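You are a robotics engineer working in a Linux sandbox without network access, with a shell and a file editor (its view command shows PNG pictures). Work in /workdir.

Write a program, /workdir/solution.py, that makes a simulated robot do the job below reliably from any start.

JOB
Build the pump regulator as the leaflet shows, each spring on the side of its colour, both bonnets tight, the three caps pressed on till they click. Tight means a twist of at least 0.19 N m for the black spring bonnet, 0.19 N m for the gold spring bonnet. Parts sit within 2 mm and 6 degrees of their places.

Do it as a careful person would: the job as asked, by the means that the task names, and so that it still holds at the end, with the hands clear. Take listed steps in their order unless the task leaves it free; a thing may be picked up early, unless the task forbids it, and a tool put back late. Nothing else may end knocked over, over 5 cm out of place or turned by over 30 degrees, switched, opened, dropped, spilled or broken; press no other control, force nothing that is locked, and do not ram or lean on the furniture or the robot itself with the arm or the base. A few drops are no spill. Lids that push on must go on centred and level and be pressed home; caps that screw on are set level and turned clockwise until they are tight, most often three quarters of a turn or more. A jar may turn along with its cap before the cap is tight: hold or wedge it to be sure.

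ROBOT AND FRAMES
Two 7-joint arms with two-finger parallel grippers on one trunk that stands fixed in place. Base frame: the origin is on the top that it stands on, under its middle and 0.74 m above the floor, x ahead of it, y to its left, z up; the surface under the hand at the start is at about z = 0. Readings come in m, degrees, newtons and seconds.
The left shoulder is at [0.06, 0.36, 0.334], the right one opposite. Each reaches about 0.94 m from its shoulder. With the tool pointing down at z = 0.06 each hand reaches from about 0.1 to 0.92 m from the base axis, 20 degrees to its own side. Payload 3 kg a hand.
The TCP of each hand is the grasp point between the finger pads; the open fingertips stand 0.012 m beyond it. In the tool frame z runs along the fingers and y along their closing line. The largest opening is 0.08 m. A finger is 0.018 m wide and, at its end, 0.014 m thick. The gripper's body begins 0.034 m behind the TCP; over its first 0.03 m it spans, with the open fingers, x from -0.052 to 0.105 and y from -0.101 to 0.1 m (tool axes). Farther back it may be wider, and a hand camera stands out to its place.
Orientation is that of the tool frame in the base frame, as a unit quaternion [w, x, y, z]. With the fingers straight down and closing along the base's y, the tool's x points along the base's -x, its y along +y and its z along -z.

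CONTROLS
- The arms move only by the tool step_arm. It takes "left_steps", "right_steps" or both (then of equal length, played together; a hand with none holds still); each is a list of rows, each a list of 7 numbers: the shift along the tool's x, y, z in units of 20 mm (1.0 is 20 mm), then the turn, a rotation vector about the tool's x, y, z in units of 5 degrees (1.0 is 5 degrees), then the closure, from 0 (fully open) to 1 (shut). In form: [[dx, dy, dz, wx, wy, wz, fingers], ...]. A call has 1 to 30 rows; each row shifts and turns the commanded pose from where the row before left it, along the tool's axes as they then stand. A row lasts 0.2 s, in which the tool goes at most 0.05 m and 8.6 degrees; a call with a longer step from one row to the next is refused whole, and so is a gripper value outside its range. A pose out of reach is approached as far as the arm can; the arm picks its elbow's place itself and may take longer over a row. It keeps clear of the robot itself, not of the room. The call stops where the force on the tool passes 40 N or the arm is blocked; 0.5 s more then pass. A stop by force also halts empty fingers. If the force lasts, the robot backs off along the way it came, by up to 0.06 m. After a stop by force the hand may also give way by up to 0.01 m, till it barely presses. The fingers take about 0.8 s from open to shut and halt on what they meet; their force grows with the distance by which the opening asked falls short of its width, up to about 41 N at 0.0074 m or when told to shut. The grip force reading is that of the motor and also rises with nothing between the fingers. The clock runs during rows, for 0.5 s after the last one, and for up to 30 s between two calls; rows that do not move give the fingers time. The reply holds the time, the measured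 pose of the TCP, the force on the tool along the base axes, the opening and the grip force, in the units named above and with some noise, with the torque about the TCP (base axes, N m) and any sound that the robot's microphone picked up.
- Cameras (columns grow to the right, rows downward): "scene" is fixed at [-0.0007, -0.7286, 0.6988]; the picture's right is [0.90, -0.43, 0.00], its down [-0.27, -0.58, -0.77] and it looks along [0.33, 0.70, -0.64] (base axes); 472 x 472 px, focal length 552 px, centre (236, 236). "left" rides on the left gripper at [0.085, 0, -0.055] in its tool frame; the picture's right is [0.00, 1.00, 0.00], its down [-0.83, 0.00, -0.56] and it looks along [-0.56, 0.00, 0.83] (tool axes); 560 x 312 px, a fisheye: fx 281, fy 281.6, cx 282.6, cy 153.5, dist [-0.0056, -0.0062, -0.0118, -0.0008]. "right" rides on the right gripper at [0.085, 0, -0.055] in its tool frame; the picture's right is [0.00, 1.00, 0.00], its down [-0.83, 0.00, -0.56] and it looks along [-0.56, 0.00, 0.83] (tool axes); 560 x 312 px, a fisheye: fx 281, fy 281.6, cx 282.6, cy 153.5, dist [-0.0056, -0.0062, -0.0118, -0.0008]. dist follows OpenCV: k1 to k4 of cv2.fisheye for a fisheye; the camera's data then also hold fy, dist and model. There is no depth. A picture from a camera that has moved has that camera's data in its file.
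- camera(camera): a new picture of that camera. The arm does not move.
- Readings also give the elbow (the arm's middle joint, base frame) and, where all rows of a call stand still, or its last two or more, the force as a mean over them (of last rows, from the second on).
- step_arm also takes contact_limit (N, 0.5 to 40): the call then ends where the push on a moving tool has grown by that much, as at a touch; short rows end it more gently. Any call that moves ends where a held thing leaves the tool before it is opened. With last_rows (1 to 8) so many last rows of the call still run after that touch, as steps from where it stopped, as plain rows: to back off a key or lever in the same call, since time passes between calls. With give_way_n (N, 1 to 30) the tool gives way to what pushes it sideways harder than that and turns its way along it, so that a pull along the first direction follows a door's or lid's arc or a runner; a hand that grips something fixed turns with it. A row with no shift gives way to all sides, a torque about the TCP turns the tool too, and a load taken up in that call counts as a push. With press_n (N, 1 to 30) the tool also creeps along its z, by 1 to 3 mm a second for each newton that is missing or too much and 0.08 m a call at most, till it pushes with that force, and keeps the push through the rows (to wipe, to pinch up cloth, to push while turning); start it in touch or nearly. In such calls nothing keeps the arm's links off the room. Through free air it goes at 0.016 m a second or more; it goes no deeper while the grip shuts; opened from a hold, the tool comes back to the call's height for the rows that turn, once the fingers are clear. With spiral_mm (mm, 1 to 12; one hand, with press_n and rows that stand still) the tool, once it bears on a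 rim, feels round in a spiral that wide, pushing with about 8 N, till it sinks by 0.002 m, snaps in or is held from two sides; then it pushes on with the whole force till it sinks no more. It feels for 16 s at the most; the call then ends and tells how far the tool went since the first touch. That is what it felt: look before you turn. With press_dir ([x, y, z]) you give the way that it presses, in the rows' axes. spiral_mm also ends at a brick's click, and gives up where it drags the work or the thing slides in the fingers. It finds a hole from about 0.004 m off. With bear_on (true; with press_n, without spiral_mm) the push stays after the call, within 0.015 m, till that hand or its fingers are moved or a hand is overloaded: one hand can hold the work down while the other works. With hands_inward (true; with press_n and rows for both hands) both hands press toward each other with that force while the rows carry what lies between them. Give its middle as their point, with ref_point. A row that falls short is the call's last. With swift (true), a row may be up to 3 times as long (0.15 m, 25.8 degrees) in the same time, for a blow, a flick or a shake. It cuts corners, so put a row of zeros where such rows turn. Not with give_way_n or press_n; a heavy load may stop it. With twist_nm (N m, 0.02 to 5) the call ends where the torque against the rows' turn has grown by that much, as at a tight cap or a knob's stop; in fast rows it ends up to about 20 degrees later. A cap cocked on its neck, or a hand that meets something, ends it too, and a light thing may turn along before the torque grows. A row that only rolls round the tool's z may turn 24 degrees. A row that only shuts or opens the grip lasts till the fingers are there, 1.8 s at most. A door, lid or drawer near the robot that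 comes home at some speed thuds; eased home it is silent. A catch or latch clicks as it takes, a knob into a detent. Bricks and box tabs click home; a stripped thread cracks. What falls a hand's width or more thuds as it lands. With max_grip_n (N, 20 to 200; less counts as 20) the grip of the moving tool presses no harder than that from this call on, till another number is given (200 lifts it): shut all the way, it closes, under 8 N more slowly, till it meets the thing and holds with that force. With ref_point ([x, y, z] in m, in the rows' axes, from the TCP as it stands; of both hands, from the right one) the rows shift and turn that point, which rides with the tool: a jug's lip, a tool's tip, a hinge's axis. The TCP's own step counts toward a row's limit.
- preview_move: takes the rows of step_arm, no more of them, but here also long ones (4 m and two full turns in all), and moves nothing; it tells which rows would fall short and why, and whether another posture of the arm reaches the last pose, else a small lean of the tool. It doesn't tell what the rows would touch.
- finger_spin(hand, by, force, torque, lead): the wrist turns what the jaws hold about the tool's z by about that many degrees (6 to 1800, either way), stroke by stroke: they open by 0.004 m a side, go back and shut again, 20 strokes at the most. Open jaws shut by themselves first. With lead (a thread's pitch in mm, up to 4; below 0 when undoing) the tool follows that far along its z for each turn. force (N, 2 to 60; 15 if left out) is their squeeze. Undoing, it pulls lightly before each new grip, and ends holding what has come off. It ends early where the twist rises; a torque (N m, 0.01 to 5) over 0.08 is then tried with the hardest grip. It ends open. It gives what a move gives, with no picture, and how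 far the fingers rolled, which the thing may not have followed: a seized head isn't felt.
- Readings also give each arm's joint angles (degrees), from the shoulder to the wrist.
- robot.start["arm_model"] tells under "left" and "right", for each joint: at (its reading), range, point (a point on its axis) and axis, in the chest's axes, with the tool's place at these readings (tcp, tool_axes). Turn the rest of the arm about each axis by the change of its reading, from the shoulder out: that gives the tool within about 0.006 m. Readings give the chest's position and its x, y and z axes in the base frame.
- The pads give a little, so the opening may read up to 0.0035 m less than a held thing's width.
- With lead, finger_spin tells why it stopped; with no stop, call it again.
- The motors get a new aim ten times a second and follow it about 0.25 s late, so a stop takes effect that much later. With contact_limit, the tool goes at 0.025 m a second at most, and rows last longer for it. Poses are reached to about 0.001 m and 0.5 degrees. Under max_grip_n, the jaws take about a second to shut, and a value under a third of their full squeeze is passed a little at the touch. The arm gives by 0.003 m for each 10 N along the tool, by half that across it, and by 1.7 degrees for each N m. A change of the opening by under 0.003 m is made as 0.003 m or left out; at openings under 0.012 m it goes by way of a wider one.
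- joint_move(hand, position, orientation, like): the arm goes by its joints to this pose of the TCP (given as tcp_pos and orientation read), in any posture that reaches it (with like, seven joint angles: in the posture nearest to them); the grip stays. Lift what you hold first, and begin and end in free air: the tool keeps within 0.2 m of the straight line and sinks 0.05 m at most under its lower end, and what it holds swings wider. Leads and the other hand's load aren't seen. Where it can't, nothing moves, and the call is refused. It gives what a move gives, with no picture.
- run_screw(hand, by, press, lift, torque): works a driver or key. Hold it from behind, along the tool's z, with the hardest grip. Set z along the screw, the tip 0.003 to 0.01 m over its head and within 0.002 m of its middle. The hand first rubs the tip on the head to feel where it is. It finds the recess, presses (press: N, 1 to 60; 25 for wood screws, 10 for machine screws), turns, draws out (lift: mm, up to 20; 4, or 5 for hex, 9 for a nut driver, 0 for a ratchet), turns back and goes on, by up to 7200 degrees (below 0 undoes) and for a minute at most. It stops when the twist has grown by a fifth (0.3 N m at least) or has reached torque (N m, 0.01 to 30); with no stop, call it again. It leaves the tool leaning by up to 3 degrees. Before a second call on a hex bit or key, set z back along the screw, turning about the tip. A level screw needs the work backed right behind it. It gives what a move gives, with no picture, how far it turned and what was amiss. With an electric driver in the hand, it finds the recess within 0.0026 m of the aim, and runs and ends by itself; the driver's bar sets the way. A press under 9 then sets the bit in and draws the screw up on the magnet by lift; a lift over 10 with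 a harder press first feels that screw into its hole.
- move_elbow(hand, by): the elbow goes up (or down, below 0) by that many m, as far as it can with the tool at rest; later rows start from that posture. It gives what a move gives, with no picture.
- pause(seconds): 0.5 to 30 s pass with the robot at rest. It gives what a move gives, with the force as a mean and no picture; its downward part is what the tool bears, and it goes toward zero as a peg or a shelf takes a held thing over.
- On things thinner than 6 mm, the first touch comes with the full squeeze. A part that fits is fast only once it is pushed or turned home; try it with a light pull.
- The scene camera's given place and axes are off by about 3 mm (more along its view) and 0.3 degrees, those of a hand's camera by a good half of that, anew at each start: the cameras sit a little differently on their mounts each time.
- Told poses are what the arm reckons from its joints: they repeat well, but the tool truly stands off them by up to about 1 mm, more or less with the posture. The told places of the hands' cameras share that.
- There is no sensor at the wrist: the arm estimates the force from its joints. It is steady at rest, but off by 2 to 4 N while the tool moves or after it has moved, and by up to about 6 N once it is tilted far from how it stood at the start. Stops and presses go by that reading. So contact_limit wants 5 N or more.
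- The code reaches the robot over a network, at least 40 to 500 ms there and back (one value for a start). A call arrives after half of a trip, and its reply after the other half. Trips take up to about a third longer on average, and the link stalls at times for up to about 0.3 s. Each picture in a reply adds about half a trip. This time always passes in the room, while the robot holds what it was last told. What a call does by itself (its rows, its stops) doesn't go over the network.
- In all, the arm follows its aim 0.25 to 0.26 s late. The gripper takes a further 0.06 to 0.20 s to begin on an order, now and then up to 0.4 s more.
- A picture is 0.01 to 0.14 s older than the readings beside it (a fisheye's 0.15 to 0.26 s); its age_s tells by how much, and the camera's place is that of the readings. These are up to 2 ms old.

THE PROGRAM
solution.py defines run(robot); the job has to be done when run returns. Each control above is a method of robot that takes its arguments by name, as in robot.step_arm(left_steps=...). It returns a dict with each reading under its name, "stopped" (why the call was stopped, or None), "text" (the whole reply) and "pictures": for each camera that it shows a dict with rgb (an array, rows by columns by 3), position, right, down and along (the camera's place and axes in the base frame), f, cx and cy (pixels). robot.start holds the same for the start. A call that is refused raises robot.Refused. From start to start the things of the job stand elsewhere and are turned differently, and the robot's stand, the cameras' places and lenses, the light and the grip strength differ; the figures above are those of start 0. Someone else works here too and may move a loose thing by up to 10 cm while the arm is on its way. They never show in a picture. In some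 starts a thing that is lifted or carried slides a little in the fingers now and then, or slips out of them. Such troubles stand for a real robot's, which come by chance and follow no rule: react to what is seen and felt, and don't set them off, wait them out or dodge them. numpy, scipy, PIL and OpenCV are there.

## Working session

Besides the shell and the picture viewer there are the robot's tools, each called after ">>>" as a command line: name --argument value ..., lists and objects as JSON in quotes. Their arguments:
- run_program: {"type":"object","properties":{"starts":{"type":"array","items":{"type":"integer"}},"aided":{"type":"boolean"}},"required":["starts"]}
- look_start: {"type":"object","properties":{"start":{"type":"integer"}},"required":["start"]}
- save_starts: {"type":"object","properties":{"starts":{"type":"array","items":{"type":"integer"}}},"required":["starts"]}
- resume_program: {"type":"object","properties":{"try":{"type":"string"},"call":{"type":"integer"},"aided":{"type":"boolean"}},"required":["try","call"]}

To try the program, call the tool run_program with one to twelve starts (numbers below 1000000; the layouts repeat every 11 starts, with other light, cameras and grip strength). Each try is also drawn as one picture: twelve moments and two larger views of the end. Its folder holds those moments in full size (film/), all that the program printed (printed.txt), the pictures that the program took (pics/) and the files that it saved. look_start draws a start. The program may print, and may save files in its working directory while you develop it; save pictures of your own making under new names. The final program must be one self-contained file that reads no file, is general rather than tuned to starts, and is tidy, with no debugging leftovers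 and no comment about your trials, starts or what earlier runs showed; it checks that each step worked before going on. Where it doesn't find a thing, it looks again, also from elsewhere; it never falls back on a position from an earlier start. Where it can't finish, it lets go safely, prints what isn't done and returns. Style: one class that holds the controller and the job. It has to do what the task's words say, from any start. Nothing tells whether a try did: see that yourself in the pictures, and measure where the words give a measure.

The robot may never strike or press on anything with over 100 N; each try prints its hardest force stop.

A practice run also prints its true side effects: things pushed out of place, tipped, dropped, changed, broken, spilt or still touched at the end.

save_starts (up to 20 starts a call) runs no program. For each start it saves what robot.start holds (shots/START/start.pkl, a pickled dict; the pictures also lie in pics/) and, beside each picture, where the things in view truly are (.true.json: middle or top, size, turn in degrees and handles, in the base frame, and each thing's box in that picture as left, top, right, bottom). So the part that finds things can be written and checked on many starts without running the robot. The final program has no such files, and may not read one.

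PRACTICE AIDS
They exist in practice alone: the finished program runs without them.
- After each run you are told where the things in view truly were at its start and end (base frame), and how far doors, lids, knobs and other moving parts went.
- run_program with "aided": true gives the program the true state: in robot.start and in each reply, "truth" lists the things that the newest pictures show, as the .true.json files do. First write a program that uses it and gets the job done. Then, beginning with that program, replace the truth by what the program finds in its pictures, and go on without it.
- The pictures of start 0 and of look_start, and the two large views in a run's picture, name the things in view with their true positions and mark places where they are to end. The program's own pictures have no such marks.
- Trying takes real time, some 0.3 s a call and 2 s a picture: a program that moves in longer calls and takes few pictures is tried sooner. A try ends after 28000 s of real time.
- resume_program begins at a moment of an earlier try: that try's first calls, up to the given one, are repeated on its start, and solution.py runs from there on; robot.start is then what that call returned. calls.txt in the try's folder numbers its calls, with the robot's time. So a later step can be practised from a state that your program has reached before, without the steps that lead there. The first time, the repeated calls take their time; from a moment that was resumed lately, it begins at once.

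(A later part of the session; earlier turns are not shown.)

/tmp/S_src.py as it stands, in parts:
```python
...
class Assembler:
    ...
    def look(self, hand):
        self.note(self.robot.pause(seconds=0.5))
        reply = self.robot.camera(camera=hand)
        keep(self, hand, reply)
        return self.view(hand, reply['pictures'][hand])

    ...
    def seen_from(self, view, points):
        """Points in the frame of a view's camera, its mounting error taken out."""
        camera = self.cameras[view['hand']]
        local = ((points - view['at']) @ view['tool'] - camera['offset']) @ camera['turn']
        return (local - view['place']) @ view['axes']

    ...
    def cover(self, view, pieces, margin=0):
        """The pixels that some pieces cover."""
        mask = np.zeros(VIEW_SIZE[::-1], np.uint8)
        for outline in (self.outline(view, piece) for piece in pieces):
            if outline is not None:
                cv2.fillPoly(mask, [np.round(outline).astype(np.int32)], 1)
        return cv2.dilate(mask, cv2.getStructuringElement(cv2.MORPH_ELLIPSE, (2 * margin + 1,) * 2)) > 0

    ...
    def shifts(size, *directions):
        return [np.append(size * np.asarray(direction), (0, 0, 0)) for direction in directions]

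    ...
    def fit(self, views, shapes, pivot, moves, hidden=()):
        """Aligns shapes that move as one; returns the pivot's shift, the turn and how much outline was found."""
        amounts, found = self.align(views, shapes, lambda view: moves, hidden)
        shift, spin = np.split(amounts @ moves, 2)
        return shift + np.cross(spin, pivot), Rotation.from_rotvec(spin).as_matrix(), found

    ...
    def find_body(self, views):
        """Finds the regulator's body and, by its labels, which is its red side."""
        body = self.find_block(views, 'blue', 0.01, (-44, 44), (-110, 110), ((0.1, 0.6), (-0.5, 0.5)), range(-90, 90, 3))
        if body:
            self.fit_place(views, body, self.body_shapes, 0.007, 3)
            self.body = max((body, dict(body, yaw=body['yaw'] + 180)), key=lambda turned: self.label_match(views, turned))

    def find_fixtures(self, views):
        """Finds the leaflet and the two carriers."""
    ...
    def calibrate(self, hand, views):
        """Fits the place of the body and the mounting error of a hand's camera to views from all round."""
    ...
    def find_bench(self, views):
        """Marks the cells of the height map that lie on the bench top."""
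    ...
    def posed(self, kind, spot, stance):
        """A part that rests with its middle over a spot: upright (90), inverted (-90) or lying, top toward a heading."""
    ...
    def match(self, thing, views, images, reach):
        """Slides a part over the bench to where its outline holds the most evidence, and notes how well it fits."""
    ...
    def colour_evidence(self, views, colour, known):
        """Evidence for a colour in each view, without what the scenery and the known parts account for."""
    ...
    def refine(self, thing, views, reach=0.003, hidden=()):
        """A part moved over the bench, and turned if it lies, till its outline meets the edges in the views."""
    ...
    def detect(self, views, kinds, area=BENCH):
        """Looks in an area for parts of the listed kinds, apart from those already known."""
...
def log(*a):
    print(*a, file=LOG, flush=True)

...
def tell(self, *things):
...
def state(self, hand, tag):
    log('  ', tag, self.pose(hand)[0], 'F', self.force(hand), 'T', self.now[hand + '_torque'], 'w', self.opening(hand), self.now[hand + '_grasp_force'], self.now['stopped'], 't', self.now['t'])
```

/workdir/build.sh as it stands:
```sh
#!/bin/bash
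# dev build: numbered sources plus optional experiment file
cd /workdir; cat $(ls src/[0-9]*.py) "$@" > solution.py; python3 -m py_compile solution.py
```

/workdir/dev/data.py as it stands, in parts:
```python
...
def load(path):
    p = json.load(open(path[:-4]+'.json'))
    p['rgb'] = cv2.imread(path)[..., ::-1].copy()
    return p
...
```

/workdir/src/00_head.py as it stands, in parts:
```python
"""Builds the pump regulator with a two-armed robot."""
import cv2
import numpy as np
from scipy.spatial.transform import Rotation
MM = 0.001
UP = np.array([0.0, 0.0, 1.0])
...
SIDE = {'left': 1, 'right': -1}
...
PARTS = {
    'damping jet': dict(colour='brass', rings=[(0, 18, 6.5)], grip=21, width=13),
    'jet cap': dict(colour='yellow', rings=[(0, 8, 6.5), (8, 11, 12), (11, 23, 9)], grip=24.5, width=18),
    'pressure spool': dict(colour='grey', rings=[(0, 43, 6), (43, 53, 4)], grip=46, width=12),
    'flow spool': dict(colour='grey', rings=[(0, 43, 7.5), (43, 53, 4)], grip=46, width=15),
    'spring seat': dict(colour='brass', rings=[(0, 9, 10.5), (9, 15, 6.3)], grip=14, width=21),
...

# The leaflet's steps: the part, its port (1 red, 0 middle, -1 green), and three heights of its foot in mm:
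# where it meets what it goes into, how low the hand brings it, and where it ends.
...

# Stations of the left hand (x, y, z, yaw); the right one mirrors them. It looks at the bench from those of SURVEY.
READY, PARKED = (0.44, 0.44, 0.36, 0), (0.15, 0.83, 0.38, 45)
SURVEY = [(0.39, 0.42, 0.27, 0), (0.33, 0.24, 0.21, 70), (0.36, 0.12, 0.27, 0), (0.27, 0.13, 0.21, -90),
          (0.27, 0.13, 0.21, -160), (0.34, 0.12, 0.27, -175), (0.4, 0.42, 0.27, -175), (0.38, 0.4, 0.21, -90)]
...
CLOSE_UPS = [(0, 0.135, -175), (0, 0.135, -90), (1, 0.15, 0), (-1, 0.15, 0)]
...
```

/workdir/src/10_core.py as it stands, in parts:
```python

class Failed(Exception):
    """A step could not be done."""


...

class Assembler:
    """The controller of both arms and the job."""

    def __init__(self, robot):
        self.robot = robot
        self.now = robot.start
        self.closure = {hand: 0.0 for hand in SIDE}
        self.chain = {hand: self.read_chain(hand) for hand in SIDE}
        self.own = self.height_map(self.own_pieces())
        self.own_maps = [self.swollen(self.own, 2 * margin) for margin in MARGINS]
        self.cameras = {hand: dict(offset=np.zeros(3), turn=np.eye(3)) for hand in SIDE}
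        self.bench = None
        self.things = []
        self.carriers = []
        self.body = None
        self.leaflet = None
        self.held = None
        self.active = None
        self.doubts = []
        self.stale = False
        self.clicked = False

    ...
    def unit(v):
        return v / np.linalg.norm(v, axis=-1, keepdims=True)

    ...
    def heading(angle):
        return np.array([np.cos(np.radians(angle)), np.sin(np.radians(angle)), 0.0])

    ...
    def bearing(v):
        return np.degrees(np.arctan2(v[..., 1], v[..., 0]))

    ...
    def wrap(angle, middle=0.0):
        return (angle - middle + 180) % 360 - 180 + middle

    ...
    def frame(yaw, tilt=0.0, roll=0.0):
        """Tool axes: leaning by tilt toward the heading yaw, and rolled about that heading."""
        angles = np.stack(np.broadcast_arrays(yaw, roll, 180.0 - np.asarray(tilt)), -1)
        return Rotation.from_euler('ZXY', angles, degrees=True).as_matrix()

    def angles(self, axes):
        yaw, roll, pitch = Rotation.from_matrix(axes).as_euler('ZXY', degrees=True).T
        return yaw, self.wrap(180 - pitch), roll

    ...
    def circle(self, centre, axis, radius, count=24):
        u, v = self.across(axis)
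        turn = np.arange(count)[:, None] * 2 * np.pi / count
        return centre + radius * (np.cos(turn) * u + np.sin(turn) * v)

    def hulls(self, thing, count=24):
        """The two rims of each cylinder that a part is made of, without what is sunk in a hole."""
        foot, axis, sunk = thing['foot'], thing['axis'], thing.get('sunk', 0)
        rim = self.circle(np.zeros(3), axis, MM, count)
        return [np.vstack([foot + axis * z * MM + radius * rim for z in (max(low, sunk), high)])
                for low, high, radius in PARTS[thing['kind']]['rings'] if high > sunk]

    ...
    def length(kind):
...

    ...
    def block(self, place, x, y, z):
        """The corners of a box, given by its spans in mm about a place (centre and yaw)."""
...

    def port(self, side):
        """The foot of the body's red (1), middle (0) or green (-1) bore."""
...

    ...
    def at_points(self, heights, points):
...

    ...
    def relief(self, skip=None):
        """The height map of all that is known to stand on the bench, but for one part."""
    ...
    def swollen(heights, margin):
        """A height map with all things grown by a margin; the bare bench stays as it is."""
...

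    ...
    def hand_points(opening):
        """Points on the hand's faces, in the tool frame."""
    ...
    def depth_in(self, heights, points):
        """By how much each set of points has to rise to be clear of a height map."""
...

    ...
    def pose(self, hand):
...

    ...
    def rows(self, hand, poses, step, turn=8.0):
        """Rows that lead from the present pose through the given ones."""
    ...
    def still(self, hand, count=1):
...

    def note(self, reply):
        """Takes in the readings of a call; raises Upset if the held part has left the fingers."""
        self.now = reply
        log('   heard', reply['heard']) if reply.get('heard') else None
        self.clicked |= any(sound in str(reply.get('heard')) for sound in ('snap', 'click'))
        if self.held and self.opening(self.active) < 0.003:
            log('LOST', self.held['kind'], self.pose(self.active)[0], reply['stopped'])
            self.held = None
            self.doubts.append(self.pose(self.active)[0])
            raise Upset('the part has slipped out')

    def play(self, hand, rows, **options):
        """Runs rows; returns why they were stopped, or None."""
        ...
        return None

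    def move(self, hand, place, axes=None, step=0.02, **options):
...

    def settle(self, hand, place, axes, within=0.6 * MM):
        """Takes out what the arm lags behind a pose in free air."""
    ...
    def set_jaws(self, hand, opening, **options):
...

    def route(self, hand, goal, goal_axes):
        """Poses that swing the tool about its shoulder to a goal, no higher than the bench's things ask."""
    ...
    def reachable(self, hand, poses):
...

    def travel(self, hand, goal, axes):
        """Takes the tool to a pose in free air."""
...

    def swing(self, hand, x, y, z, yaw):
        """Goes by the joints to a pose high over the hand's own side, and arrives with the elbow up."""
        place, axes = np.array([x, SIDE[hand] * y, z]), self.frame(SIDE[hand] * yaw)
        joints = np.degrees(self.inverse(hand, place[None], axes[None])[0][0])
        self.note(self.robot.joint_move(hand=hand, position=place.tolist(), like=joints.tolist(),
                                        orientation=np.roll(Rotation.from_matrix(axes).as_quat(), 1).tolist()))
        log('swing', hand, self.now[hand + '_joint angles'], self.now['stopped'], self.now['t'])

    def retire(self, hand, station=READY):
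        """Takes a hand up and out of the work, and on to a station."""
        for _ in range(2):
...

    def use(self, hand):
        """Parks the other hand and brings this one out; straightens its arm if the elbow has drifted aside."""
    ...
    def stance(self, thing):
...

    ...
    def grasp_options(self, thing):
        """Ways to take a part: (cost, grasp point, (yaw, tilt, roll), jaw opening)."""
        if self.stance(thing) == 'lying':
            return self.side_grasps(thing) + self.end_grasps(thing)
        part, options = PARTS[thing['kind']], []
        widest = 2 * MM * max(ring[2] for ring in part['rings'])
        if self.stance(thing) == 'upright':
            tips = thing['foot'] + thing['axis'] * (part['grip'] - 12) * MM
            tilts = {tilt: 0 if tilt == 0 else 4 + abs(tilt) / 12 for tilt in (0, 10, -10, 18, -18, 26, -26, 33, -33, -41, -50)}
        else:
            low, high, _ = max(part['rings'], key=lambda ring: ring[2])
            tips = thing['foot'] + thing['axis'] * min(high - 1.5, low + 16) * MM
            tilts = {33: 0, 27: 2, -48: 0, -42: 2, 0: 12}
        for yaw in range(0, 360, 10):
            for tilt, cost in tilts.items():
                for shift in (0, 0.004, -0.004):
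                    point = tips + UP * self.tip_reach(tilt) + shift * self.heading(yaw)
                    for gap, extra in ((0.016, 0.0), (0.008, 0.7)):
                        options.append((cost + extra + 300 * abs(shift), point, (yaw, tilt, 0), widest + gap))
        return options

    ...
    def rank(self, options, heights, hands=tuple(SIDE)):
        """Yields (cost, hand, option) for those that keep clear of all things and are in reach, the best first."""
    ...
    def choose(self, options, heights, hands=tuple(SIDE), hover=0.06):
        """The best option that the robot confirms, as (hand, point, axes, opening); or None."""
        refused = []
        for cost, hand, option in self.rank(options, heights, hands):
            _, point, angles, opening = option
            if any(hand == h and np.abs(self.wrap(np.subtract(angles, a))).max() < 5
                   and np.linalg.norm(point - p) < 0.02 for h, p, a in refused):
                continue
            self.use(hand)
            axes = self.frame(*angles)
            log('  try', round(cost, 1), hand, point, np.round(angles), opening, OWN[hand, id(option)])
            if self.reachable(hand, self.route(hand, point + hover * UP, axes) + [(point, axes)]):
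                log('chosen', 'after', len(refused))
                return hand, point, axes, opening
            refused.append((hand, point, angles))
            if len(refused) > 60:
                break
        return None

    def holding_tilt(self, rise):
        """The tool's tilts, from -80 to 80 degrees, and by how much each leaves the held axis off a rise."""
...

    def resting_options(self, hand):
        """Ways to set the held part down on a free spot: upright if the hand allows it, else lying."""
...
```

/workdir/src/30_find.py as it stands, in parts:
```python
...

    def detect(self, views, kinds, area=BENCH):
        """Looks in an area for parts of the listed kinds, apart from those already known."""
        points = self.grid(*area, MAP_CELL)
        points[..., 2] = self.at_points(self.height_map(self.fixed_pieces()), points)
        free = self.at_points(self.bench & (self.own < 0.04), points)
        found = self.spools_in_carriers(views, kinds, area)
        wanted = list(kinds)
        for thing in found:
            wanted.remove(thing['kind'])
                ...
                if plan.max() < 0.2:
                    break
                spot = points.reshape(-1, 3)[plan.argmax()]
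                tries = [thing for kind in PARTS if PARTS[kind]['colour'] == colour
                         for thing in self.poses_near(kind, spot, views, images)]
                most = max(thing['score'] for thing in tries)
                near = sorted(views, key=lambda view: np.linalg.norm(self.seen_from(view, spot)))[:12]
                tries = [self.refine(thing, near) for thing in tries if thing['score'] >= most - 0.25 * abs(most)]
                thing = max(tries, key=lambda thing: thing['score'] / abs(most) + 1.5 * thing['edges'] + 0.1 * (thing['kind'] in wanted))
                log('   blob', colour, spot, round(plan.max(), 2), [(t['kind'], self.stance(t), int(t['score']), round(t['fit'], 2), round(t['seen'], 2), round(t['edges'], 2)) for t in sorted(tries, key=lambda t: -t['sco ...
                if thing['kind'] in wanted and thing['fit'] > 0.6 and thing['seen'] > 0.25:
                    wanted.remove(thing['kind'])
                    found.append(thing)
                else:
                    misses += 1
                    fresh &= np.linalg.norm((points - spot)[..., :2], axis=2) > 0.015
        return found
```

```bash
cd /workdir; cp -r src src_v1; python3 - <<'E'
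import re
def sub(path, old, new, count=1):
    s = open(path).read()
    assert old in s, (path, old)
    open(path, 'w').write(s.replace(old, new) if count == 0 else s.replace(old, new, count))
h = 'src/00_head.py'
s = open(h).read()
a, b = s.index("# The leaflet's steps"), s.index("# Stations of the left hand")
s = s[:a] + '''# The leaflet's steps: the part, its port (1 red, 0 middle, -1 green), and four heights of its foot in mm:
# where it meets what it goes into, where it is surely in, how low the hand brings it, and where it ends.
Step = namedtuple('Step', 'kind side rim inside low rest')
STEPS = [Step('damping jet', 0, 68, 63.5, 60, 39), Step('jet cap', 0, 68, 65, 56, 59),
         Step('pressure spool', 1, 78, 51, 47, 35), Step('flow spool', -1, 78, 51, 47, 35),
         Step('spring seat', 1, 88, 82.5, 75, 78), Step('spring seat', -1, 88, 82.5, 75, 78),
         Step('red regulator spring', 1, 93, 90.2, 84, 87), Step('green regulator spring', -1, 93, 90.2, 84, 87),
         Step('spring guide', 1, 123, 116.5, 108, 111), Step('spring guide', -1, 123, 116.5, 108, 111),
         Step('black spring bonnet', 1, 132, 81, 70, 67), Step('gold spring bonnet', -1, 132, 81, 70, 67),
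         Step('red tamper cap', 1, 151, 144.5, 136, 139), Step('green tamper cap', -1, 151, 144.5, 136, 139)]
# The twist, in N m, to which the bonnets are run down; their pitch in mm; the least turn, in degrees, that seats one.
TWIST, PITCH, LEAST_TURN = 0.3, 1.5, 900

''' + s[b:]
s = s.replace('import cv2\n', 'from collections import namedtuple\n\nimport cv2\n')
open(h, 'w').write(s)
c = 'src/10_core.py'
sub(c, "for tilt in (0, 10, -10, 18, -18, 26, -26, 33, -33, -41, -50)}", "\n                     for tilt in (0, 10, -10, 18, -18, 26, -26, 33, -33, -41, -50, -56)}")
sub(c, "4 + abs(tilt) / 12 \n", "4 + abs(tilt) / 12\n")
sub(c, """        self.note(self.robot.joint_move(hand=hand, position=place.tolist(), like=joints.tolist(),
                                        orientation=np.roll(Rotation.from_matrix(axes).as_quat(), 1).tolist()))
""", """        try:
            self.note(self.robot.joint_move(hand=hand, position=place.tolist(), like=joints.tolist(),
                                            orientation=np.roll(Rotation.from_matrix(axes).as_quat(), 1).tolist()))
        except self.robot.Refused:
            self.travel(hand, place, axes)
""")
sub(c, "        self.stale = False\n", "        self.misjudged = []\n        self.stale = False\n")
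E
cat > src/40_job.py <<'E'

    # ---------------------------------------------------------------- keeping track of the parts

    def loose(self):
        return [thing for thing in self.things if 'step' not in thing]

    def steps_left(self):
        return [step for step in STEPS if all(thing.get('step') != step for thing in self.things)]

    def missing(self):
        """The kinds of the parts whose place is not known."""
        kinds = [step.kind for step in STEPS]
        for thing in self.things + [self.held] * bool(self.held):
            kinds.remove(thing['kind'])
        return kinds

    def others(self, thing):
        return [other for other in self.things if other is not thing]

    def doubt(self, thing):
        """Forgets where a part is, and has it looked for there."""
        self.things = self.others(thing)
        self.doubts.append(self.middle(thing))

    def fitted(self, step):
        """A step's part in its final place."""
        top = 78 if 'spool' in step.kind else 68
        return dict(kind=step.kind, foot=self.port(step.side) + step.rest * MM * UP, axis=UP,
                    sunk=max(0, top - step.rest), step=step)

    def clear_arms(self):
        for hand in sorted(SIDE, key=lambda hand: -abs(self.pose(hand)[0][1])):
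            places = self.pose(hand)[0] * [1, 1, 0], np.array(READY[:3]) * [1, SIDE[hand], 0]
            self.play(hand, self.rows(hand, [(place + READY[2] * UP, self.frame(0.0)) for place in places], 0.045))
            self.swing(hand, *PARKED)

    def views_from(self, hand, stations):
        """Takes a picture at each station (x, y, z, yaw) that the hand gets to."""
        self.use(hand)
        self.closure[hand] = 0.0
        views = []
        for *place, yaw in stations:
            if self.reachable(hand, self.route(hand, np.array(place), self.frame(yaw))):
                self.travel(hand, np.array(place), self.frame(yaw))
                views.append(self.look(hand))
        return views

    def survey(self, shift=0.0):
        """Looks over the whole bench with both hands, and finds the fixtures and all loose parts anew."""
        views = {hand: self.views_from(hand, [(x - shift, side * (y + shift), z, side * (yaw - 400 * shift))
                                              for x, y, z, yaw in SURVEY]) for hand, side in SIDE.items()}
        if not self.body:
            self.find_body(sum(views.values(), []))
        if not self.body:
            return
        for hand in reversed(SIDE):
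            if 'body' not in self.cameras[hand] and not self.things:
                close = self.views_from(hand, [(*self.port(side)[:2], z, SIDE[hand] * yaw)
                                               for side, z, yaw in CLOSE_UPS])
                self.calibrate(hand, views[hand][2::3] + close)
                views[hand] += close
        views = sum(views.values(), [])
        self.things = [thing for thing in self.things if 'step' in thing]
        self.find_fixtures(views)
        self.find_bench(views)
        self.things += self.detect(views, self.missing())
        tell(self, *self.things)

    def look_round(self, spot):
        """Looks at a spot from three sides, and finds anew the parts that are in doubt there."""
        log('look round', spot)
        views, low = [], max(0.14, self.at_points(self.swollen(self.relief(), 0.03), spot) + 0.02)
        for middle in (0, 120, 240):
            options = [(abs(turn) / 15 - tilt / 10 + 60 * rise, spot * [1, 1, 0] + (low + rise) * UP
                        - short * self.heading(middle + turn), (middle + turn, tilt, 0), 0.08)
                       for turn in (0, 20, -20, 40, -40) for tilt in (0, -15) for rise in (0, 0.03, 0.07)
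                       for short in (0.03, 0.08)]
            found = self.choose(options, self.relief(), hover=0.0)
            if found:
                hand, point, axes, _ = found
                self.closure[hand] = 0.0
                self.travel(hand, point, axes)
                views.append(self.look(hand))
        if views:
            self.review(views)
            self.look_in_port(views, spot)
            self.things += self.detect(views, self.missing(), [(c - 0.2, c + 0.2) for c in spot[:2]])
            tell(self, *self.loose())

    def look_in_port(self, views, spot):
        """Takes note of the next part if it stands in its port; caps and bonnets then still have to be made fast."""
        step = self.steps_left()[0]
        thing = self.fitted(step)
        if step.kind in self.missing() and np.linalg.norm((spot - thing['foot'])[:2]) < 0.05:
            if 'cap' in step.kind or 'bonnet' in step.kind:
                thing['foot'][2] += 0.002 if 'cap' in step.kind else 0.006
                del thing['step']
            if self.shows(thing, views):
                self.things.append(thing)

    def review(self, views):
        """Checks the loose parts and the carriers against fresh views, and doubts those that are gone."""
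        for thing in self.loose():
            away = min(np.linalg.norm(self.seen_from(view, self.middle(thing))) for view in views)
            if away < 0.4 and not thing.get('sunk'):
                seen = self.relocate(thing, views)
                log('      review', thing['kind'], round(away, 2), 'fit', round(seen['fit'], 2), 'seen', round(seen['seen'], 2), np.round((seen['foot'] - thing['foot']) * 1000, 1)) if seen['fit'] < 0.7 and seen['seen'] > 0.4 else None
                if seen['seen'] > 0.4 and seen['fit'] < (0.35 if away < 0.25 else -0.2):
                    self.doubt(thing)
        for carrier in self.carriers:
            top = [self.block(carrier, (-70, 70), (-15, 15), (18,))]
            shown = np.concatenate([view['shares']['bench'][self.cover(view, top) & view['clear']] for view in views])
            if len(shown) > 500 and shown.mean() > 0.3 * 255:
                log('      carrier gone', carrier, shown.mean())
                self.stale = True

    def relocate(self, thing, views):
        images = self.colour_evidence(views, PARTS[thing['kind']]['colour'], self.others(thing))
        return self.match(thing, views, images, 0.006)

    def search(self, step):
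        """The loose parts for a step; looks again, first near by and then all over, where something is amiss."""
        for attempt in range(4):
            if attempt:
                self.doubts, self.stale = [], False
                self.survey(0.02 * attempt)
            while self.doubts and not self.stale:
                spot = self.doubts.pop()
                if self.missing():
                    self.look_round(spot)
            if step not in self.steps_left():
                raise self.Upset('the part is in its place already')
            found = [thing for thing in self.loose() if thing['kind'] == step.kind]
            if found and not self.stale:
                return found
        raise self.Failed(f'the {step.kind} is not to be found')

    # ---------------------------------------------------------------- taking and setting down

    def reach(self, hand, place, axes):
        """Travels to a pose, and puts the elbow up there if it has drifted aside."""
        if not self.travel(hand, place, axes):
            self.retire(hand)
            raise self.Upset('the hand did not get there')
        if abs(self.now[hand + '_joint angles'][2]) > 25:
            self.note(self.robot.move_elbow(hand=hand, by=0.1))
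            log('   elbow', self.now[hand + '_joint angles'], self.now['t'], self.pose(hand)[0] - place)

    def confirm(self, thing, views):
        """Trims the place of a part by close views; raises Upset if it is not as it was known."""
        self.review(views[-1:])
        if self.doubts or self.stale:
            raise self.Upset('something has been moved')
        seen = thing if thing.get('sunk') else self.relocate(thing, views)
        seen = self.refine(self.refine(seen if seen.get('seen', 1) > 0.5 else thing, views), views, 0.001)
        log('   confirm', thing['kind'], 'fit', round(seen.get('fit', 9), 2), 'seen', round(seen.get('seen', 9), 2), 'edges', round(seen['edges'], 2), np.round((self.middle(seen) - self.middle(thing)) * 1000, 1))
        tell(self, seen)
        if seen['edges'] < 0.33 or seen.get('fit', 1) < 0.6:
            self.doubt(thing)
            raise self.Upset('the part is not as it seemed')
        thing.update(foot=seen['foot'], axis=seen['axis'])

    def view_from_above(self, hand, opening):
        """A view of what lies under the fingers, from a little farther ahead if the hand has room there."""
        at, tool = self.pose(hand)
        ahead = at - 0.04 * tool[:, 0] * [1, 1, 0]
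        room = self.swollen(np.maximum(self.relief(), self.own), 0.006)
        if -tool[2, 2] < 0.97 or self.depth_in(room, ahead + self.hand_points(opening) @ tool.T) > 0:
            return self.look(hand)
        self.move(hand, ahead, tool)
        view = self.look(hand)
        self.move(hand, at, tool)
        return view

    def pick(self, thing, grasp):
        """Takes a loose part by a chosen grasp and lifts it."""
        hand, point, axes, opening = grasp
        self.closure[hand] = 1 - opening / 0.08
        self.reach(hand, point + 0.06 * UP, axes)
        views = []
        for height in (0.028, 0.0):
            views.append(self.look(hand) if views else self.view_from_above(hand, opening))
            middle, axis = self.middle(thing), thing['axis']
            self.confirm(thing, views)
            turn = self.wrap(self.bearing(thing['axis']) - self.bearing(axis)) * (self.stance(thing) == 'lying')
            if np.linalg.norm(self.middle(thing) - middle) > 0.003 or abs(turn) > 4 or thing['axis'] @ axis < 0:
                raise self.Upset('the part lies a little otherwise')
            spin = Rotation.from_euler('z', turn, degrees=True).as_matrix()
            point, axes = self.middle(thing) + spin @ (point - middle), spin @ axes
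            if self.move(hand, point + height * UP, axes, 0.01 if height else 0.005, contact_limit=8):
                state(self, hand, 'TOUCH')
                self.back_off(hand, thing)
            if height:
                self.settle(hand, point + height * UP, axes)
        self.set_jaws(hand, 0.0)
        state(self, hand, 'shut')
        if not self.as_wide_as(hand, thing):
            self.set_jaws(hand, opening)
            self.back_off(hand, thing)
        self.take_in(hand, thing)
        self.move(hand, self.pose(hand)[0] + 0.06 * UP, step=0.01)

    def as_wide_as(self, hand, thing):
        """Tells whether the shut fingers stand as far apart as they should on a part."""
        part = PARTS[thing['kind']]
        if self.stance(thing) == 'upright':
            widths = [part['width']]
        elif abs(thing['axis'] @ self.pose(hand)[1][:, 1]) > 0.7:
            widths = [high for _, high, _ in part['rings']]
        else:
            widths = [2 * radius for _, _, radius in part['rings']]
        return any(-3.7 < self.opening(hand) / MM - width < 1.2 for width in widths)

    def back_off(self, hand, thing):
        """Gives up a grasp and has the part looked for again."""
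        self.move(hand, self.pose(hand)[0] + 0.06 * UP, step=0.01)
        self.misjudged.append(thing)
        self.doubt(thing)
        raise self.Upset('the grasp missed')

    def take_in(self, hand, thing):
        """Notes how a part that still rests in its place sits between the shut fingers."""
        at, tool = self.pose(hand)
        middle, axis = (self.middle(thing) - at) @ tool, thing['axis'] @ tool
        if abs(axis[1]) < 0.7 and abs(tool[2, 1]) < 0.05:
            middle, axis = middle * [1, 0, 1], self.unit(axis * [1, 0, 1])
        self.things = self.others(thing)
        self.held = dict(kind=thing['kind'], foot=middle - axis * self.length(thing['kind']) / 2, axis=axis,
                         width=self.opening(hand))

    def carried(self, hand):
        """The held part in the base frame."""
        at, tool = self.pose(hand)
        return dict(kind=self.held['kind'], foot=at + tool @ self.held['foot'], axis=tool @ self.held['axis'])

    def sits_fast(self, hand, view):
        """Notes by how much the held part has slid down in the fingers; tells whether they still hold it as before."""
        at, tool = self.pose(hand)
        thing = self.carried(hand)
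        drop, _, found = self.fit([view], [(self.hulls(thing, 48), PARTS[thing['kind']]['colour'])], at,
                                  self.shifts(0.008, UP) + self.shifts(0.0006, tool[:, 1]))
        log('   sits', thing['kind'], round(found, 2), np.round(drop * 1000, 1), 'w', self.opening(hand), self.held['width'])
        tell(self, thing)
        if drop[2] < -0.0015 and found > 0.4:
            self.held['foot'] = self.held['foot'] + drop[2] * tool[2]
        return abs(self.opening(hand) - self.held['width']) < 0.002 and found > 0.3

    def set_down(self, hand):
        """Puts the held part on a free spot of the bench, upright if the hand allows it."""
        found = self.choose(self.resting_options(hand), self.relief(), (hand,), 0.035)
        if not found:
            raise self.Failed(f'there is no room to set the {self.held["kind"]} down')
        _, point, axes, opening = found
        self.reach(hand, point + 0.035 * UP, axes)
        if not self.move(hand, point + 0.01 * UP, axes, 0.005, contact_limit=6):
            self.move(hand, point - 0.006 * UP, axes, 0.0015, contact_limit=5)
        state(self, hand, 'set down %.1f' % ((self.pose(hand)[0] - point)[2] * 1000))
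        thing = self.carried(hand)
        if self.stance(thing) == 'lying':
            thing = self.posed(thing['kind'], self.middle(thing) * [1, 1, 0], self.bearing(thing['axis']))
        else:
            thing = self.posed(thing['kind'], thing['foot'] * [1, 1, 0], self.stance(thing))
        self.let_go(hand, opening, thing, 0.06)

    def let_go(self, hand, opening, thing, rise):
        self.held = None
        self.things.append(thing)
        self.set_jaws(hand, opening)
        self.move(hand, self.pose(hand)[0] + rise * UP, step=0.01)

    def grasp_for(self, things):
        """The part among some that is easiest to take, and the grasp; clears a neighbour away if none can be had."""
        def ease(thing):
            return next(self.rank(self.grasp_options(thing), self.relief(thing)), (np.inf,))[0]

        def apart(thing):
            return np.linalg.norm(self.middle(thing) - self.middle(things[0]))

        neighbours = [thing for thing in sorted(self.loose(), key=apart)[1:4] if apart(thing) < 0.13]
        for thing in (sorted(things, key=ease) if len(things) > 1 else things) + neighbours:
            grasp = self.choose(self.grasp_options(thing), self.relief(thing))
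            if grasp:
                return thing, grasp
        raise self.Failed(f'the {things[0]["kind"]} is out of reach')

    def fetch(self, step):
        """Gets a step's part into a hand, top up and along the fingers; returns that hand."""
        for _ in range(6):
            thing, grasp = self.grasp_for(self.search(step))
            self.pick(thing, grasp)
            lean = np.degrees(np.arccos(-self.held['axis'][2].clip(-1, 1)))
            if thing['kind'] == step.kind and lean < (3 if 'bonnet' in step.kind else 11.5):
                return grasp[0]
            self.set_down(grasp[0])
        raise self.Failed(f'the {step.kind} could not be got ready')

    # ---------------------------------------------------------------- fitting the parts

    def shows(self, thing, views, hidden=()):
        """Tells whether views show a part's colour and outline where it is meant to stand."""
        colour, pieces = PARTS[thing['kind']]['colour'], self.hulls(thing, 48)
        if not pieces:
            mouth = [self.circle(thing['foot'] * [1, 1, 0] + 0.068 * UP, UP, 0.0065)]
            log('   jet', [self.share(view, colour, mouth) for view in views])
            return max(self.share(view, colour, mouth) for view in views) > 0.15
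        _, _, found = self.fit(views, [(pieces, colour)], thing['foot'],
                               self.shifts(0.002, UP) + self.shifts(0.001, (1, 0, 0), (0, 1, 0)), hidden)
        log('   shows', thing['kind'], round(found, 2), [round(self.share(view, colour, pieces, hidden), 2) for view in views])
        return (found > (0.3 if 'spool' in thing['kind'] else 0.38)
                and max(self.share(view, colour, pieces, hidden) for view in views) > 0.45)

    def share(self, view, colour, pieces, hidden=()):
        """How much of what a view shows of some pieces has a colour."""
        shown = view['shares'][colour][self.cover(view, pieces) & view['clear'] & ~self.cover(view, hidden, 2)]
        return shown.sum() / 255 / (len(shown) + 1)

    def present(self, hand, step):
        """Holds the part upright over its port; returns the tool's pose at which the foot meets the rim."""
        tilts, askew = self.holding_tilt(90)
        tilt, rim = tilts[askew.argmin()], self.port(step.side) + step.rim * MM * UP
        options = [(abs(yaw) / 5, rim + 0.003 * UP - self.frame(yaw, tilt) @ self.held['foot'], (yaw, tilt, 0),
                    self.opening(hand) + 0.012) for yaw in range(-180, 180, 20)]
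        found = self.choose(options, self.relief(), (hand,), 0.02)
        if not found:
            raise self.Upset('this hand cannot bring the part to its port')
        _, point, axes, _ = found
        self.reach(hand, point + 0.025 * UP, axes)
        view = self.look(hand)
        if not self.sits_fast(hand, view):
            raise self.Upset('the part has slid in the fingers')
        stack = [thing for thing in self.things if 'step' in thing and thing['step'].side == step.side]
        if stack and 80 < step.rest < 120 or 'bonnet' in step.kind:
            if not self.shows(stack[-1], [view], self.hulls(self.carried(hand))):
                self.doubt(stack[-1])
                raise self.Upset('the part below has been knocked off')
        return rim - axes @ self.held['foot'], axes

    def lower(self, hand, step, entry, axes):
        """Lowers the held part past its rim, feeling for the opening; tells whether it has gone in."""
        firm = step.rim < 90 or 'cap' in step.kind
        aims = ((0, 0), (2, 0), (-2, 0)) if firm else ((0, 0), (0, 0), (1.2, 0), (-1.2, 0), (0, 1.2), (0, -1.2))
        inside = entry[2] - (step.rim - step.inside) * MM
        for x, y in aims:
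            place = entry + axes @ [x, y, 0] * MM * [1, 1, 0]
            self.move(hand, place + 0.004 * UP, axes, 0.005)
            self.settle(hand, place + 0.004 * UP, axes)
            self.move(hand, place - (step.rim - step.low) * MM * UP, axes, 0.002, contact_limit=5)
            state(self, hand, 'peck %s sunk %.1f of %.1f' % ((x, y), (entry[2] - self.pose(hand)[0][2]) * 1000, step.rim - step.inside))
            if firm and self.pose(hand)[0][2] > inside:
                self.play(hand, self.still(hand, 2), press_n=6, spiral_mm=3, press_dir=(-axes[2]).tolist())
                state(self, hand, 'spiral sunk %.1f' % ((entry[2] - self.pose(hand)[0][2]) * 1000))
                log('   ', [l for l in self.now['text'].split('\n') if not l.startswith(('left', 'right', 'chest', 't:', 'truth'))][:4])
            if self.pose(hand)[0][2] < inside and ('cap' not in step.kind or self.press_home(hand)):
                return True
            self.move(hand, self.pose(hand)[0] * [1, 1, 0] + (entry[2] + 0.004) * UP, axes, 0.005)
        return False

    def press_home(self, hand):
        """Presses straight down, harder and harder, till a click is heard."""
        for push in (16, 23, 30):
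            if not self.clicked:
                self.play(hand, self.still(hand, 8), press_n=push, press_dir=(-self.pose(hand)[1][2]).tolist())
                state(self, hand, 'press %d' % push)
        return self.clicked

    def stands_twist(self, hand):
        """Tells whether the bonnet between the fingers stands against being turned on."""
        self.set_jaws(hand, 0.0)
        stop = self.play(hand, [[0, 0, 0, 0, 0, 0.2, 1.0]] * 15, twist_nm=TWIST)
        state(self, hand, 'twist')
        return 'torque' in str(stop)

    def screw_down(self, hand):
        """Runs the bonnet between the fingers down; tells whether it got tight."""
        self.held, turned = None, 0.0
        for _ in range(6):
            self.note(self.robot.finger_spin(hand=hand, by=720, force=30, torque=TWIST, lead=PITCH))
            turned += self.now['fingers rolled']
            state(self, hand, 'spin %s' % self.now.get('fingers rolled'))
            if self.now['stopped'] and turned > LEAST_TURN and self.stands_twist(hand):
                return True
        return False

    def insert(self, hand, step):
        """Fits the held part to its port, lets go of it and checks that it is in place."""
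        entry, axes = self.present(hand, step)
        thing, width = self.fitted(step), self.opening(hand)
        self.clicked = False
        if not self.lower(hand, step, entry, axes):
            raise self.Upset('the part did not go in')
        tight = 'bonnet' not in step.kind or self.screw_down(hand)
        self.let_go(hand, width + 0.014, thing, 0.035)
        if not tight:
            self.things.pop()
            raise self.Failed(f'the {step.kind} does not get tight')
        if 'cap' not in step.kind and 'bonnet' not in step.kind:
            if not self.hulls(thing):
                yaw = self.angles(axes)[0]
                self.move(hand, self.port(step.side) + 0.125 * UP + 0.06 * self.heading(yaw), self.frame(yaw))
            if not self.shows(thing, [self.look(hand)]):
                self.doubt(thing)
                raise self.Upset('the part is not in its place')

    def work(self):
        """Takes the steps in their order, and begins a step again when it is upset."""
        tries = dict.fromkeys(STEPS, 0)
        while self.steps_left():
            step = self.steps_left()[0]
            log('=====', step.kind, step.side, self.now['t']) if not tries[step] else None
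            tries[step] += 1
            if tries[step] > 20:
                raise self.Failed(f'the {step.kind} could not be fitted')
            try:
                if self.held:
                    self.set_down(self.active)
                self.insert(self.fetch(step), step)
            except self.Upset as upset:
                log('UPSET', upset)

    def run(self):
        try:
            self.clear_arms()
            self.survey()
            self.work()
        except (self.Failed, self.robot.Refused) as reason:
            print(f'Not done ({reason}): ' + ', '.join(step.kind for step in self.steps_left()))
        self.withdraw()
        log('END', self.now['t'])

    def withdraw(self):
        """Sets down what is still held and takes the hand clear."""
        try:
            if self.held:
                self.set_down(self.active)
        except (self.Failed, self.Upset, self.robot.Refused) as reason:
            print(f'Could not set the part down: {reason}')
        if self.active:
            self.retire(self.active, PARKED)


def run(robot):
    Assembler(robot).run()
E
python3 - <<'E'
s = open('/workdir/src/10_core.py').read()
a, b = s.index('class Failed'), s.index('    def __init__')
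s = s[:a] + '''
class Assembler:
    """The controller of both arms and the job."""

    class Failed(Exception):
        """A step could not be done."""

    class Upset(Exception):
        """Something is not as it was thought to be, so the step begins again."""

''' + s[b:]
s = s.replace('raise Upset', 'raise self.Upset')
open('/workdir/src/10_core.py', 'w').write(s)
E
grep -n "fingers rolled" runs/020_start38/calls.txt | head -3; sed -n 1,12p runs/020_start38/calls.txt | cut -c1-200; grep -c . runs/020_start38/calls.txt
```

```text
1 1.2 s step_arm
2 4.4 s joint_move
3 8.5 s step_arm
4 12.2 s joint_move
5 16.0 s joint_move
6 16.4 s preview_move
7 18.3 s step_arm
8 19.8 s pause
9 20.1 s camera
10 20.8 s preview_move
11 25.0 s step_arm
12 26.4 s pause
783
```

```bash
cd /workdir; python3 - <<'E'
def sub(path, old, new):
    s = open(path).read()
    assert s.count(old) == 1, (path, old, s.count(old))
    open(path, 'w').write(s.replace(old, new))
h, c, f, j = 'src/00_head.py', 'src/10_core.py', 'src/30_find.py', 'src/40_job.py'
s = open(h).read()
a, b = s.index("# The leaflet's steps"), s.index("# The twist, in")
s = s[:a] + '''# The leaflet's steps: the part, its port (1 red, 0 middle, -1 green), how it is fitted, and four heights of its foot
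# in mm: where it meets what it goes into, where it is surely in, how low the hand may bring it, and where it ends.
Step = namedtuple('Step', 'kind side fitting rim inside low rest')
STEPS = [Step('damping jet', 0, 'sunk', 68, 63.5, 60, 39),
         Step('jet cap', 0, 'snapped', 68, 65, 56, 59),
         Step('pressure spool', 1, 'sunk', 78, 51, 47, 35),
         Step('flow spool', -1, 'sunk', 78, 51, 47, 35),
         Step('spring seat', 1, 'laid', 88, 82.5, 75, 78),
         Step('spring seat', -1, 'laid', 88, 82.5, 75, 78),
         Step('red regulator spring', 1, 'laid', 93, 90.2, 84, 87),
         Step('green regulator spring', -1, 'laid', 93, 90.2, 84, 87),
         Step('spring guide', 1, 'laid', 123, 116.5, 108, 111),
         Step('spring guide', -1, 'laid', 123, 116.5, 108, 111),
         Step('black spring bonnet', 1, 'screwed', 132, 81, 70, 67),
         Step('gold spring bonnet', -1, 'screwed', 132, 81, 70, 67),
         Step('red tamper cap', 1, 'snapped', 151, 144.5, 136, 139),
         Step('green tamper cap', -1, 'snapped', 151, 144.5, 136, 139)]
# How far, in mm, the parts that have to be made fast stand over their places before that.
STANDOFF = {'snapped': 2, 'screwed': 6}
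''' + s[b:]
open(h, 'w').write(s)
sub(j, """            if 'cap' in step.kind or 'bonnet' in step.kind:
                thing['foot'][2] += 0.002 if 'cap' in step.kind else 0.006
""", """            if step.fitting in STANDOFF:
                thing['foot'][2] += STANDOFF[step.fitting] * MM
""")
sub(j, "(3 if 'bonnet' in step.kind else 11.5)", "(3 if step.fitting == 'screwed' else 11.5)")
sub(j, """        if stack and 80 < step.rest < 120 or 'bonnet' in step.kind:
            if not self.shows(stack[-1], [view], self.hulls(self.carried(hand))):
                self.doubt(stack[-1])
                raise self.Upset('the part below has been knocked off')
""", """        if stack and stack[-1]['step'].fitting == 'laid':
            if not self.shows(stack[-1], [view], self.hulls(self.carried(hand))):
                self.doubt(stack[-1])
                raise self.Upset('the part below has been knocked off')
""")
sub(j, "firm = step.rim < 90 or 'cap' in step.kind", "firm = step.fitting in ('sunk', 'snapped') or step.kind == 'spring seat'")
sub(j, "('cap' not in step.kind or self.press_home(hand))", "(step.fitting != 'snapped' or self.press_home(hand))")
sub(j, "tight = 'bonnet' not in step.kind or", "tight = step.fitting != 'screwed' or")
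sub(j, "if 'cap' not in step.kind and 'bonnet' not in step.kind:", "if step.fitting not in STANDOFF:")
sub(j, """        if not found:
            raise self.Upset('this hand cannot bring the part to its port')""", """        if not found:
            self.unfit.append((hand, step.side))
            raise self.Upset('this hand cannot bring the part to its port')""")
sub(j, """    def grasp_for(self, things):
        \"\"\"The part among some that is easiest to take, and the grasp; clears a neighbour away if none can be had.\"\"\"""", """    def grasp_for(self, step):
        \"\"\"The part for a step that is easiest to take, and the grasp; or else a neighbour that is in the way.\"\"\"""")
sub(j, """        neighbours = [thing for thing in sorted""", """        things = self.search(step)
        fit = [hand for hand in SIDE if (hand, step.side) not in self.unfit]
        neighbours = [thing for thing in sorted""")
sub(j, """            grasp = self.choose(self.grasp_options(thing), self.relief(thing))
            if grasp:
                return thing, grasp
        raise self.Failed(f'the {things[0]["kind"]} is out of reach')""", """            for hands in (fit, [hand for hand in SIDE if hand not in fit]):
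                grasp = hands and self.choose(self.grasp_options(thing), self.relief(thing), hands)
                if grasp:
                    return thing, grasp
        raise self.Failed(f'the {step.kind} is out of reach')""")
sub(j, "self.grasp_for(self.search(step))", "self.grasp_for(step)")
sub(j, """                state(self, hand, 'TOUCH')
""", """                state(self, hand, 'TOUCH')
                self.blocked.append((hand, point, self.angles(axes), 25))
""")
sub(c, "        self.misjudged = []\n", "        self.misjudged = []\n        self.blocked = []\n        self.unfit = []\n")
sub(c, "        refused = []\n", "        refused = list(self.blocked)\n")
sub(c, """np.abs(self.wrap(np.subtract(angles, a))).max() < 5
                   and np.linalg.norm(point - p) < 0.02 for h, p, a in refused):""", """np.abs(self.wrap(np.subtract(angles, a))).max() < span
                   and np.linalg.norm(point - p) < 0.02 for h, p, a, span in refused):""")
sub(c, "refused.append((hand, point, angles))", "refused.append((hand, point, angles, 5))")
sub(f, """                thing = max(tries, key=lambda thing: thing['score'] / abs(most) + 1.5 * thing['edges'] + 0.1 * (thing['kind'] in wanted))
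""", """                thing = max(tries, key=lambda thing: thing['score'] / abs(most) + 1.5 * thing['edges']
                            + 0.1 * (thing['kind'] in wanted) - 0.3 * self.times_misjudged(thing))
""")
sub(f, """    def detect(self""", """    def times_misjudged(self, thing):
        \"\"\"How often a grasp has missed a part that seemed to rest just like this.\"\"\"
        return sum(other['kind'] == thing['kind'] and other['axis'] @ thing['axis'] > 0.95
                   and np.linalg.norm(other['foot'] - thing['foot']) < 0.004 for other in self.misjudged)

    def detect(self""")
E
cat > src/exp6.py <<'E'

def run(robot):
    a = Assembler(robot)
    a.clear_arms(); a.survey()
    for kind in ('damping jet', 'red tamper cap', 'green tamper cap', 'spring seat', 'jet cap', 'spring guide'):
        step = next(s for s in STEPS if s.kind == kind)
        log('=====', kind, a.now['t'])
        thing = next(t for t in a.things if t['kind'] == kind)
        a.things = [t for t in a.things if t['kind'] != kind] + [t for t in a.things if t['kind'] == kind and t is not thing]
        try:
            # lay it on its side, then stand it on its head
            for goal in ('lying', 'inverted'):
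                a.things.append(thing)
                if goal == 'lying':
                    opts = [o for o in a.grasp_options(thing) if abs(o[2][1]) in (33, 50)]
                else:
                    flipped = dict(thing, foot=thing['foot'] + thing['axis'] * a.length(kind), axis=-thing['axis'])
                    real = PARTS[kind]
                    L = real['rings'][-1][1]
                    PARTS[kind] = dict(real, rings=[(L - h, L - l, r) for l, h, r in real['rings'][::-1]])
                    thing.update(flipped)
                    opts = a.grasp_options(thing)
                grasp = a.choose(opts, a.relief(thing))
                a.pick(thing, grasp)
                if goal == 'lying':
                    ht = a.holding_tilt
                    a.holding_tilt = lambda rise: ht(0)
                    a.set_down(grasp[0])
                    del a.holding_tilt
                else:
                    a.set_down(grasp[0])
                thing = a.things.pop()
            PARTS[kind] = real
            thing = a.posed(kind, a.middle(thing) * [1, 1, 0], 'inverted')
            a.things.append(thing)
            # views as a pick would take them, had it been upright
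            up = a.posed(kind, a.middle(thing) * [1, 1, 0], 'upright')
            hand, point, axes, opening = a.choose(a.grasp_options(up), a.relief(thing))
            a.closure[hand] = 1 - opening / 0.08
            a.reach(hand, point + 0.06 * UP, axes)
            a.view_from_above(hand, opening)
            a.move(hand, point + 0.028 * UP, axes); a.look(hand)
            a.move(hand, point + 0.06 * UP, axes)
            a.doubt(thing); a.look_round(a.doubts.pop())
        except Exception as e:
            import traceback; log(traceback.format_exc())
            if a.held: a.set_down(a.active)
E
./build.sh src/exp6.py; python3 - <<'E'
import json,glob
for s in range(11):
    T={}
    for f in glob.glob(f'/workdir/shots/{s}/pics/*.true.json'):
        for t in json.load(open(f))['things']: T[t['name'],tuple(t['centre'])]=t
    print(s,[(k[0][:9],k[1][:2]) for k,t in T.items() if k[0] in ('damping jet','red tamper cap','green tamper cap','jet cap')])
E
```

```text
0 [('red tampe', (0.283, 0.082)), ('green tam', (0.257, -0.073)), ('jet cap', (0.304, 0.132))]
1 [('damping j', (0.222, -0.125)), ('red tampe', (0.093, 0.165)), ('green tam', (0.102, -0.209)), ('jet cap', (0.165, 0.067))]
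2 [('damping j', (0.263, 0.042)), ('red tampe', (0.023, 0.205)), ('green tam', (0.256, 0.193)), ('jet cap', (0.133, 0.244))]
3 [('damping j', (0.155, 0.019)), ('red tampe', (0.368, 0.311)), ('green tam', (0.195, -0.09)), ('jet cap', (0.118, 0.007))]
4 [('damping j', (0.227, -0.154)), ('red tampe', (0.307, 0.252)), ('green tam', (0.212, 0.082)), ('jet cap', (0.139, -0.071))]
5 [('damping j', (0.068, 0.116)), ('red tampe', (0.377, 0.358)), ('green tam', (0.319, -0.093)), ('jet cap', (0.389, 0.004))]
6 [('damping j', (0.241, 0.15)), ('red tampe', (0.407, 0.48)), ('green tam', (0.106, 0.007))]
7 [('damping j', (0.315, 0.008)), ('red tampe', (0.401, 0.345)), ('green tam', (0.411, 0.154))]
8 [('damping j', (0.209, 0.107)), ('red tampe', (0.229, 0.147)), ('green tam', (0.376, -0.245)), ('jet cap', (0.171, -0.02))]
9 [('damping j', (0.379, -0.05)), ('red tampe', (0.161, 0.177)), ('green tam', (0.113, -0.081)), ('jet cap', (0.421, 0.029))]
10 [('damping j', (0.15, 0.236)), ('red tampe', (0.11, 0.207)), ('green tam', (0.375, -0.163)), ('jet cap', (0.394, 0.222))]
```

>>> run_program --starts '[8]' --aided true

```text
start 8: the program ran to its end; ended at 557 s after 303 calls; force stops 0; side effects: none; picture: runs/022_start8/film.png
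truly, at the start (base frame, m): pressure spool middle [0.225, -0.211, 0.033], turned -83.0 degrees; spring seat middle [0.376, 0.257, 0.008], turned 117.0 degrees; red regulator spring middle [0.345, -0.161, 0.018], turned 70.0 degrees; spring guide middle [0.357, -0.355, 0.011], turned 172.0 degrees; flow spool middle [0.316, 0.276, 0.027], turned -5.0 degrees; spring seat middle [0.399, 0.053, 0.008], turned 66.0 degrees; green regulator spring middle [0.335, 0.159, 0.018], turned 35.0 degrees; spring guide middle [0.168, 0.147, 0.011], turned 124.0 degrees; damping jet middle [0.209, 0.107, 0.009], turned -105.0 degrees; black spring bonnet middle [0.399, 0.134, 0.017], turned -104.0 degrees; red tamper cap middle [0.229, 0.147, 0.009], turned -116.0 degrees; gold spring bonnet middle [0.237, 0.007, 0.019], turned -105.0 degrees; green tamper cap middle [0.376, -0.245, 0.009], turned -94.0 degrees; jet cap middle [0.171, -0.02, 0.012], turned 14.0 degrees; regulator leaflet middle [0.567, 0.135, 0.133], turned -94.0 degrees; left spool carrier middle [0.231, -0.261, 0.009], turned -83.0 degrees
truly, at the end (base frame, m): spring seat middle [0.383, 0.354, 0.01], turned -3.0 degrees; spring guide middle [0.357, -0.355, 0.011], turned 172.0 degrees; flow spool middle [0.316, 0.276, 0.027], turned -5.0 degrees; spring seat middle [0.399, 0.053, 0.008], turned 66.0 degrees; green regulator spring middle [0.335, 0.159, 0.018], turned 35.0 degrees; spring guide middle [0.167, 0.1, 0.009], turned 6.0 degrees; black spring bonnet middle [0.399, 0.134, 0.017], turned -104.0 degrees; red tamper cap middle [0.519, -0.203, 0.011], turned -180.0 degrees; gold spring bonnet middle [0.237, 0.007, 0.019], turned -105.0 degrees; jet cap middle [0.459, -0.297, 0.011], turned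 -114.0 degrees; right spool carrier middle [0.23, 0.27, 0.009], turned -90.0 degrees; regulator leaflet middle [0.567, 0.135, 0.133], turned -94.0 degrees
```

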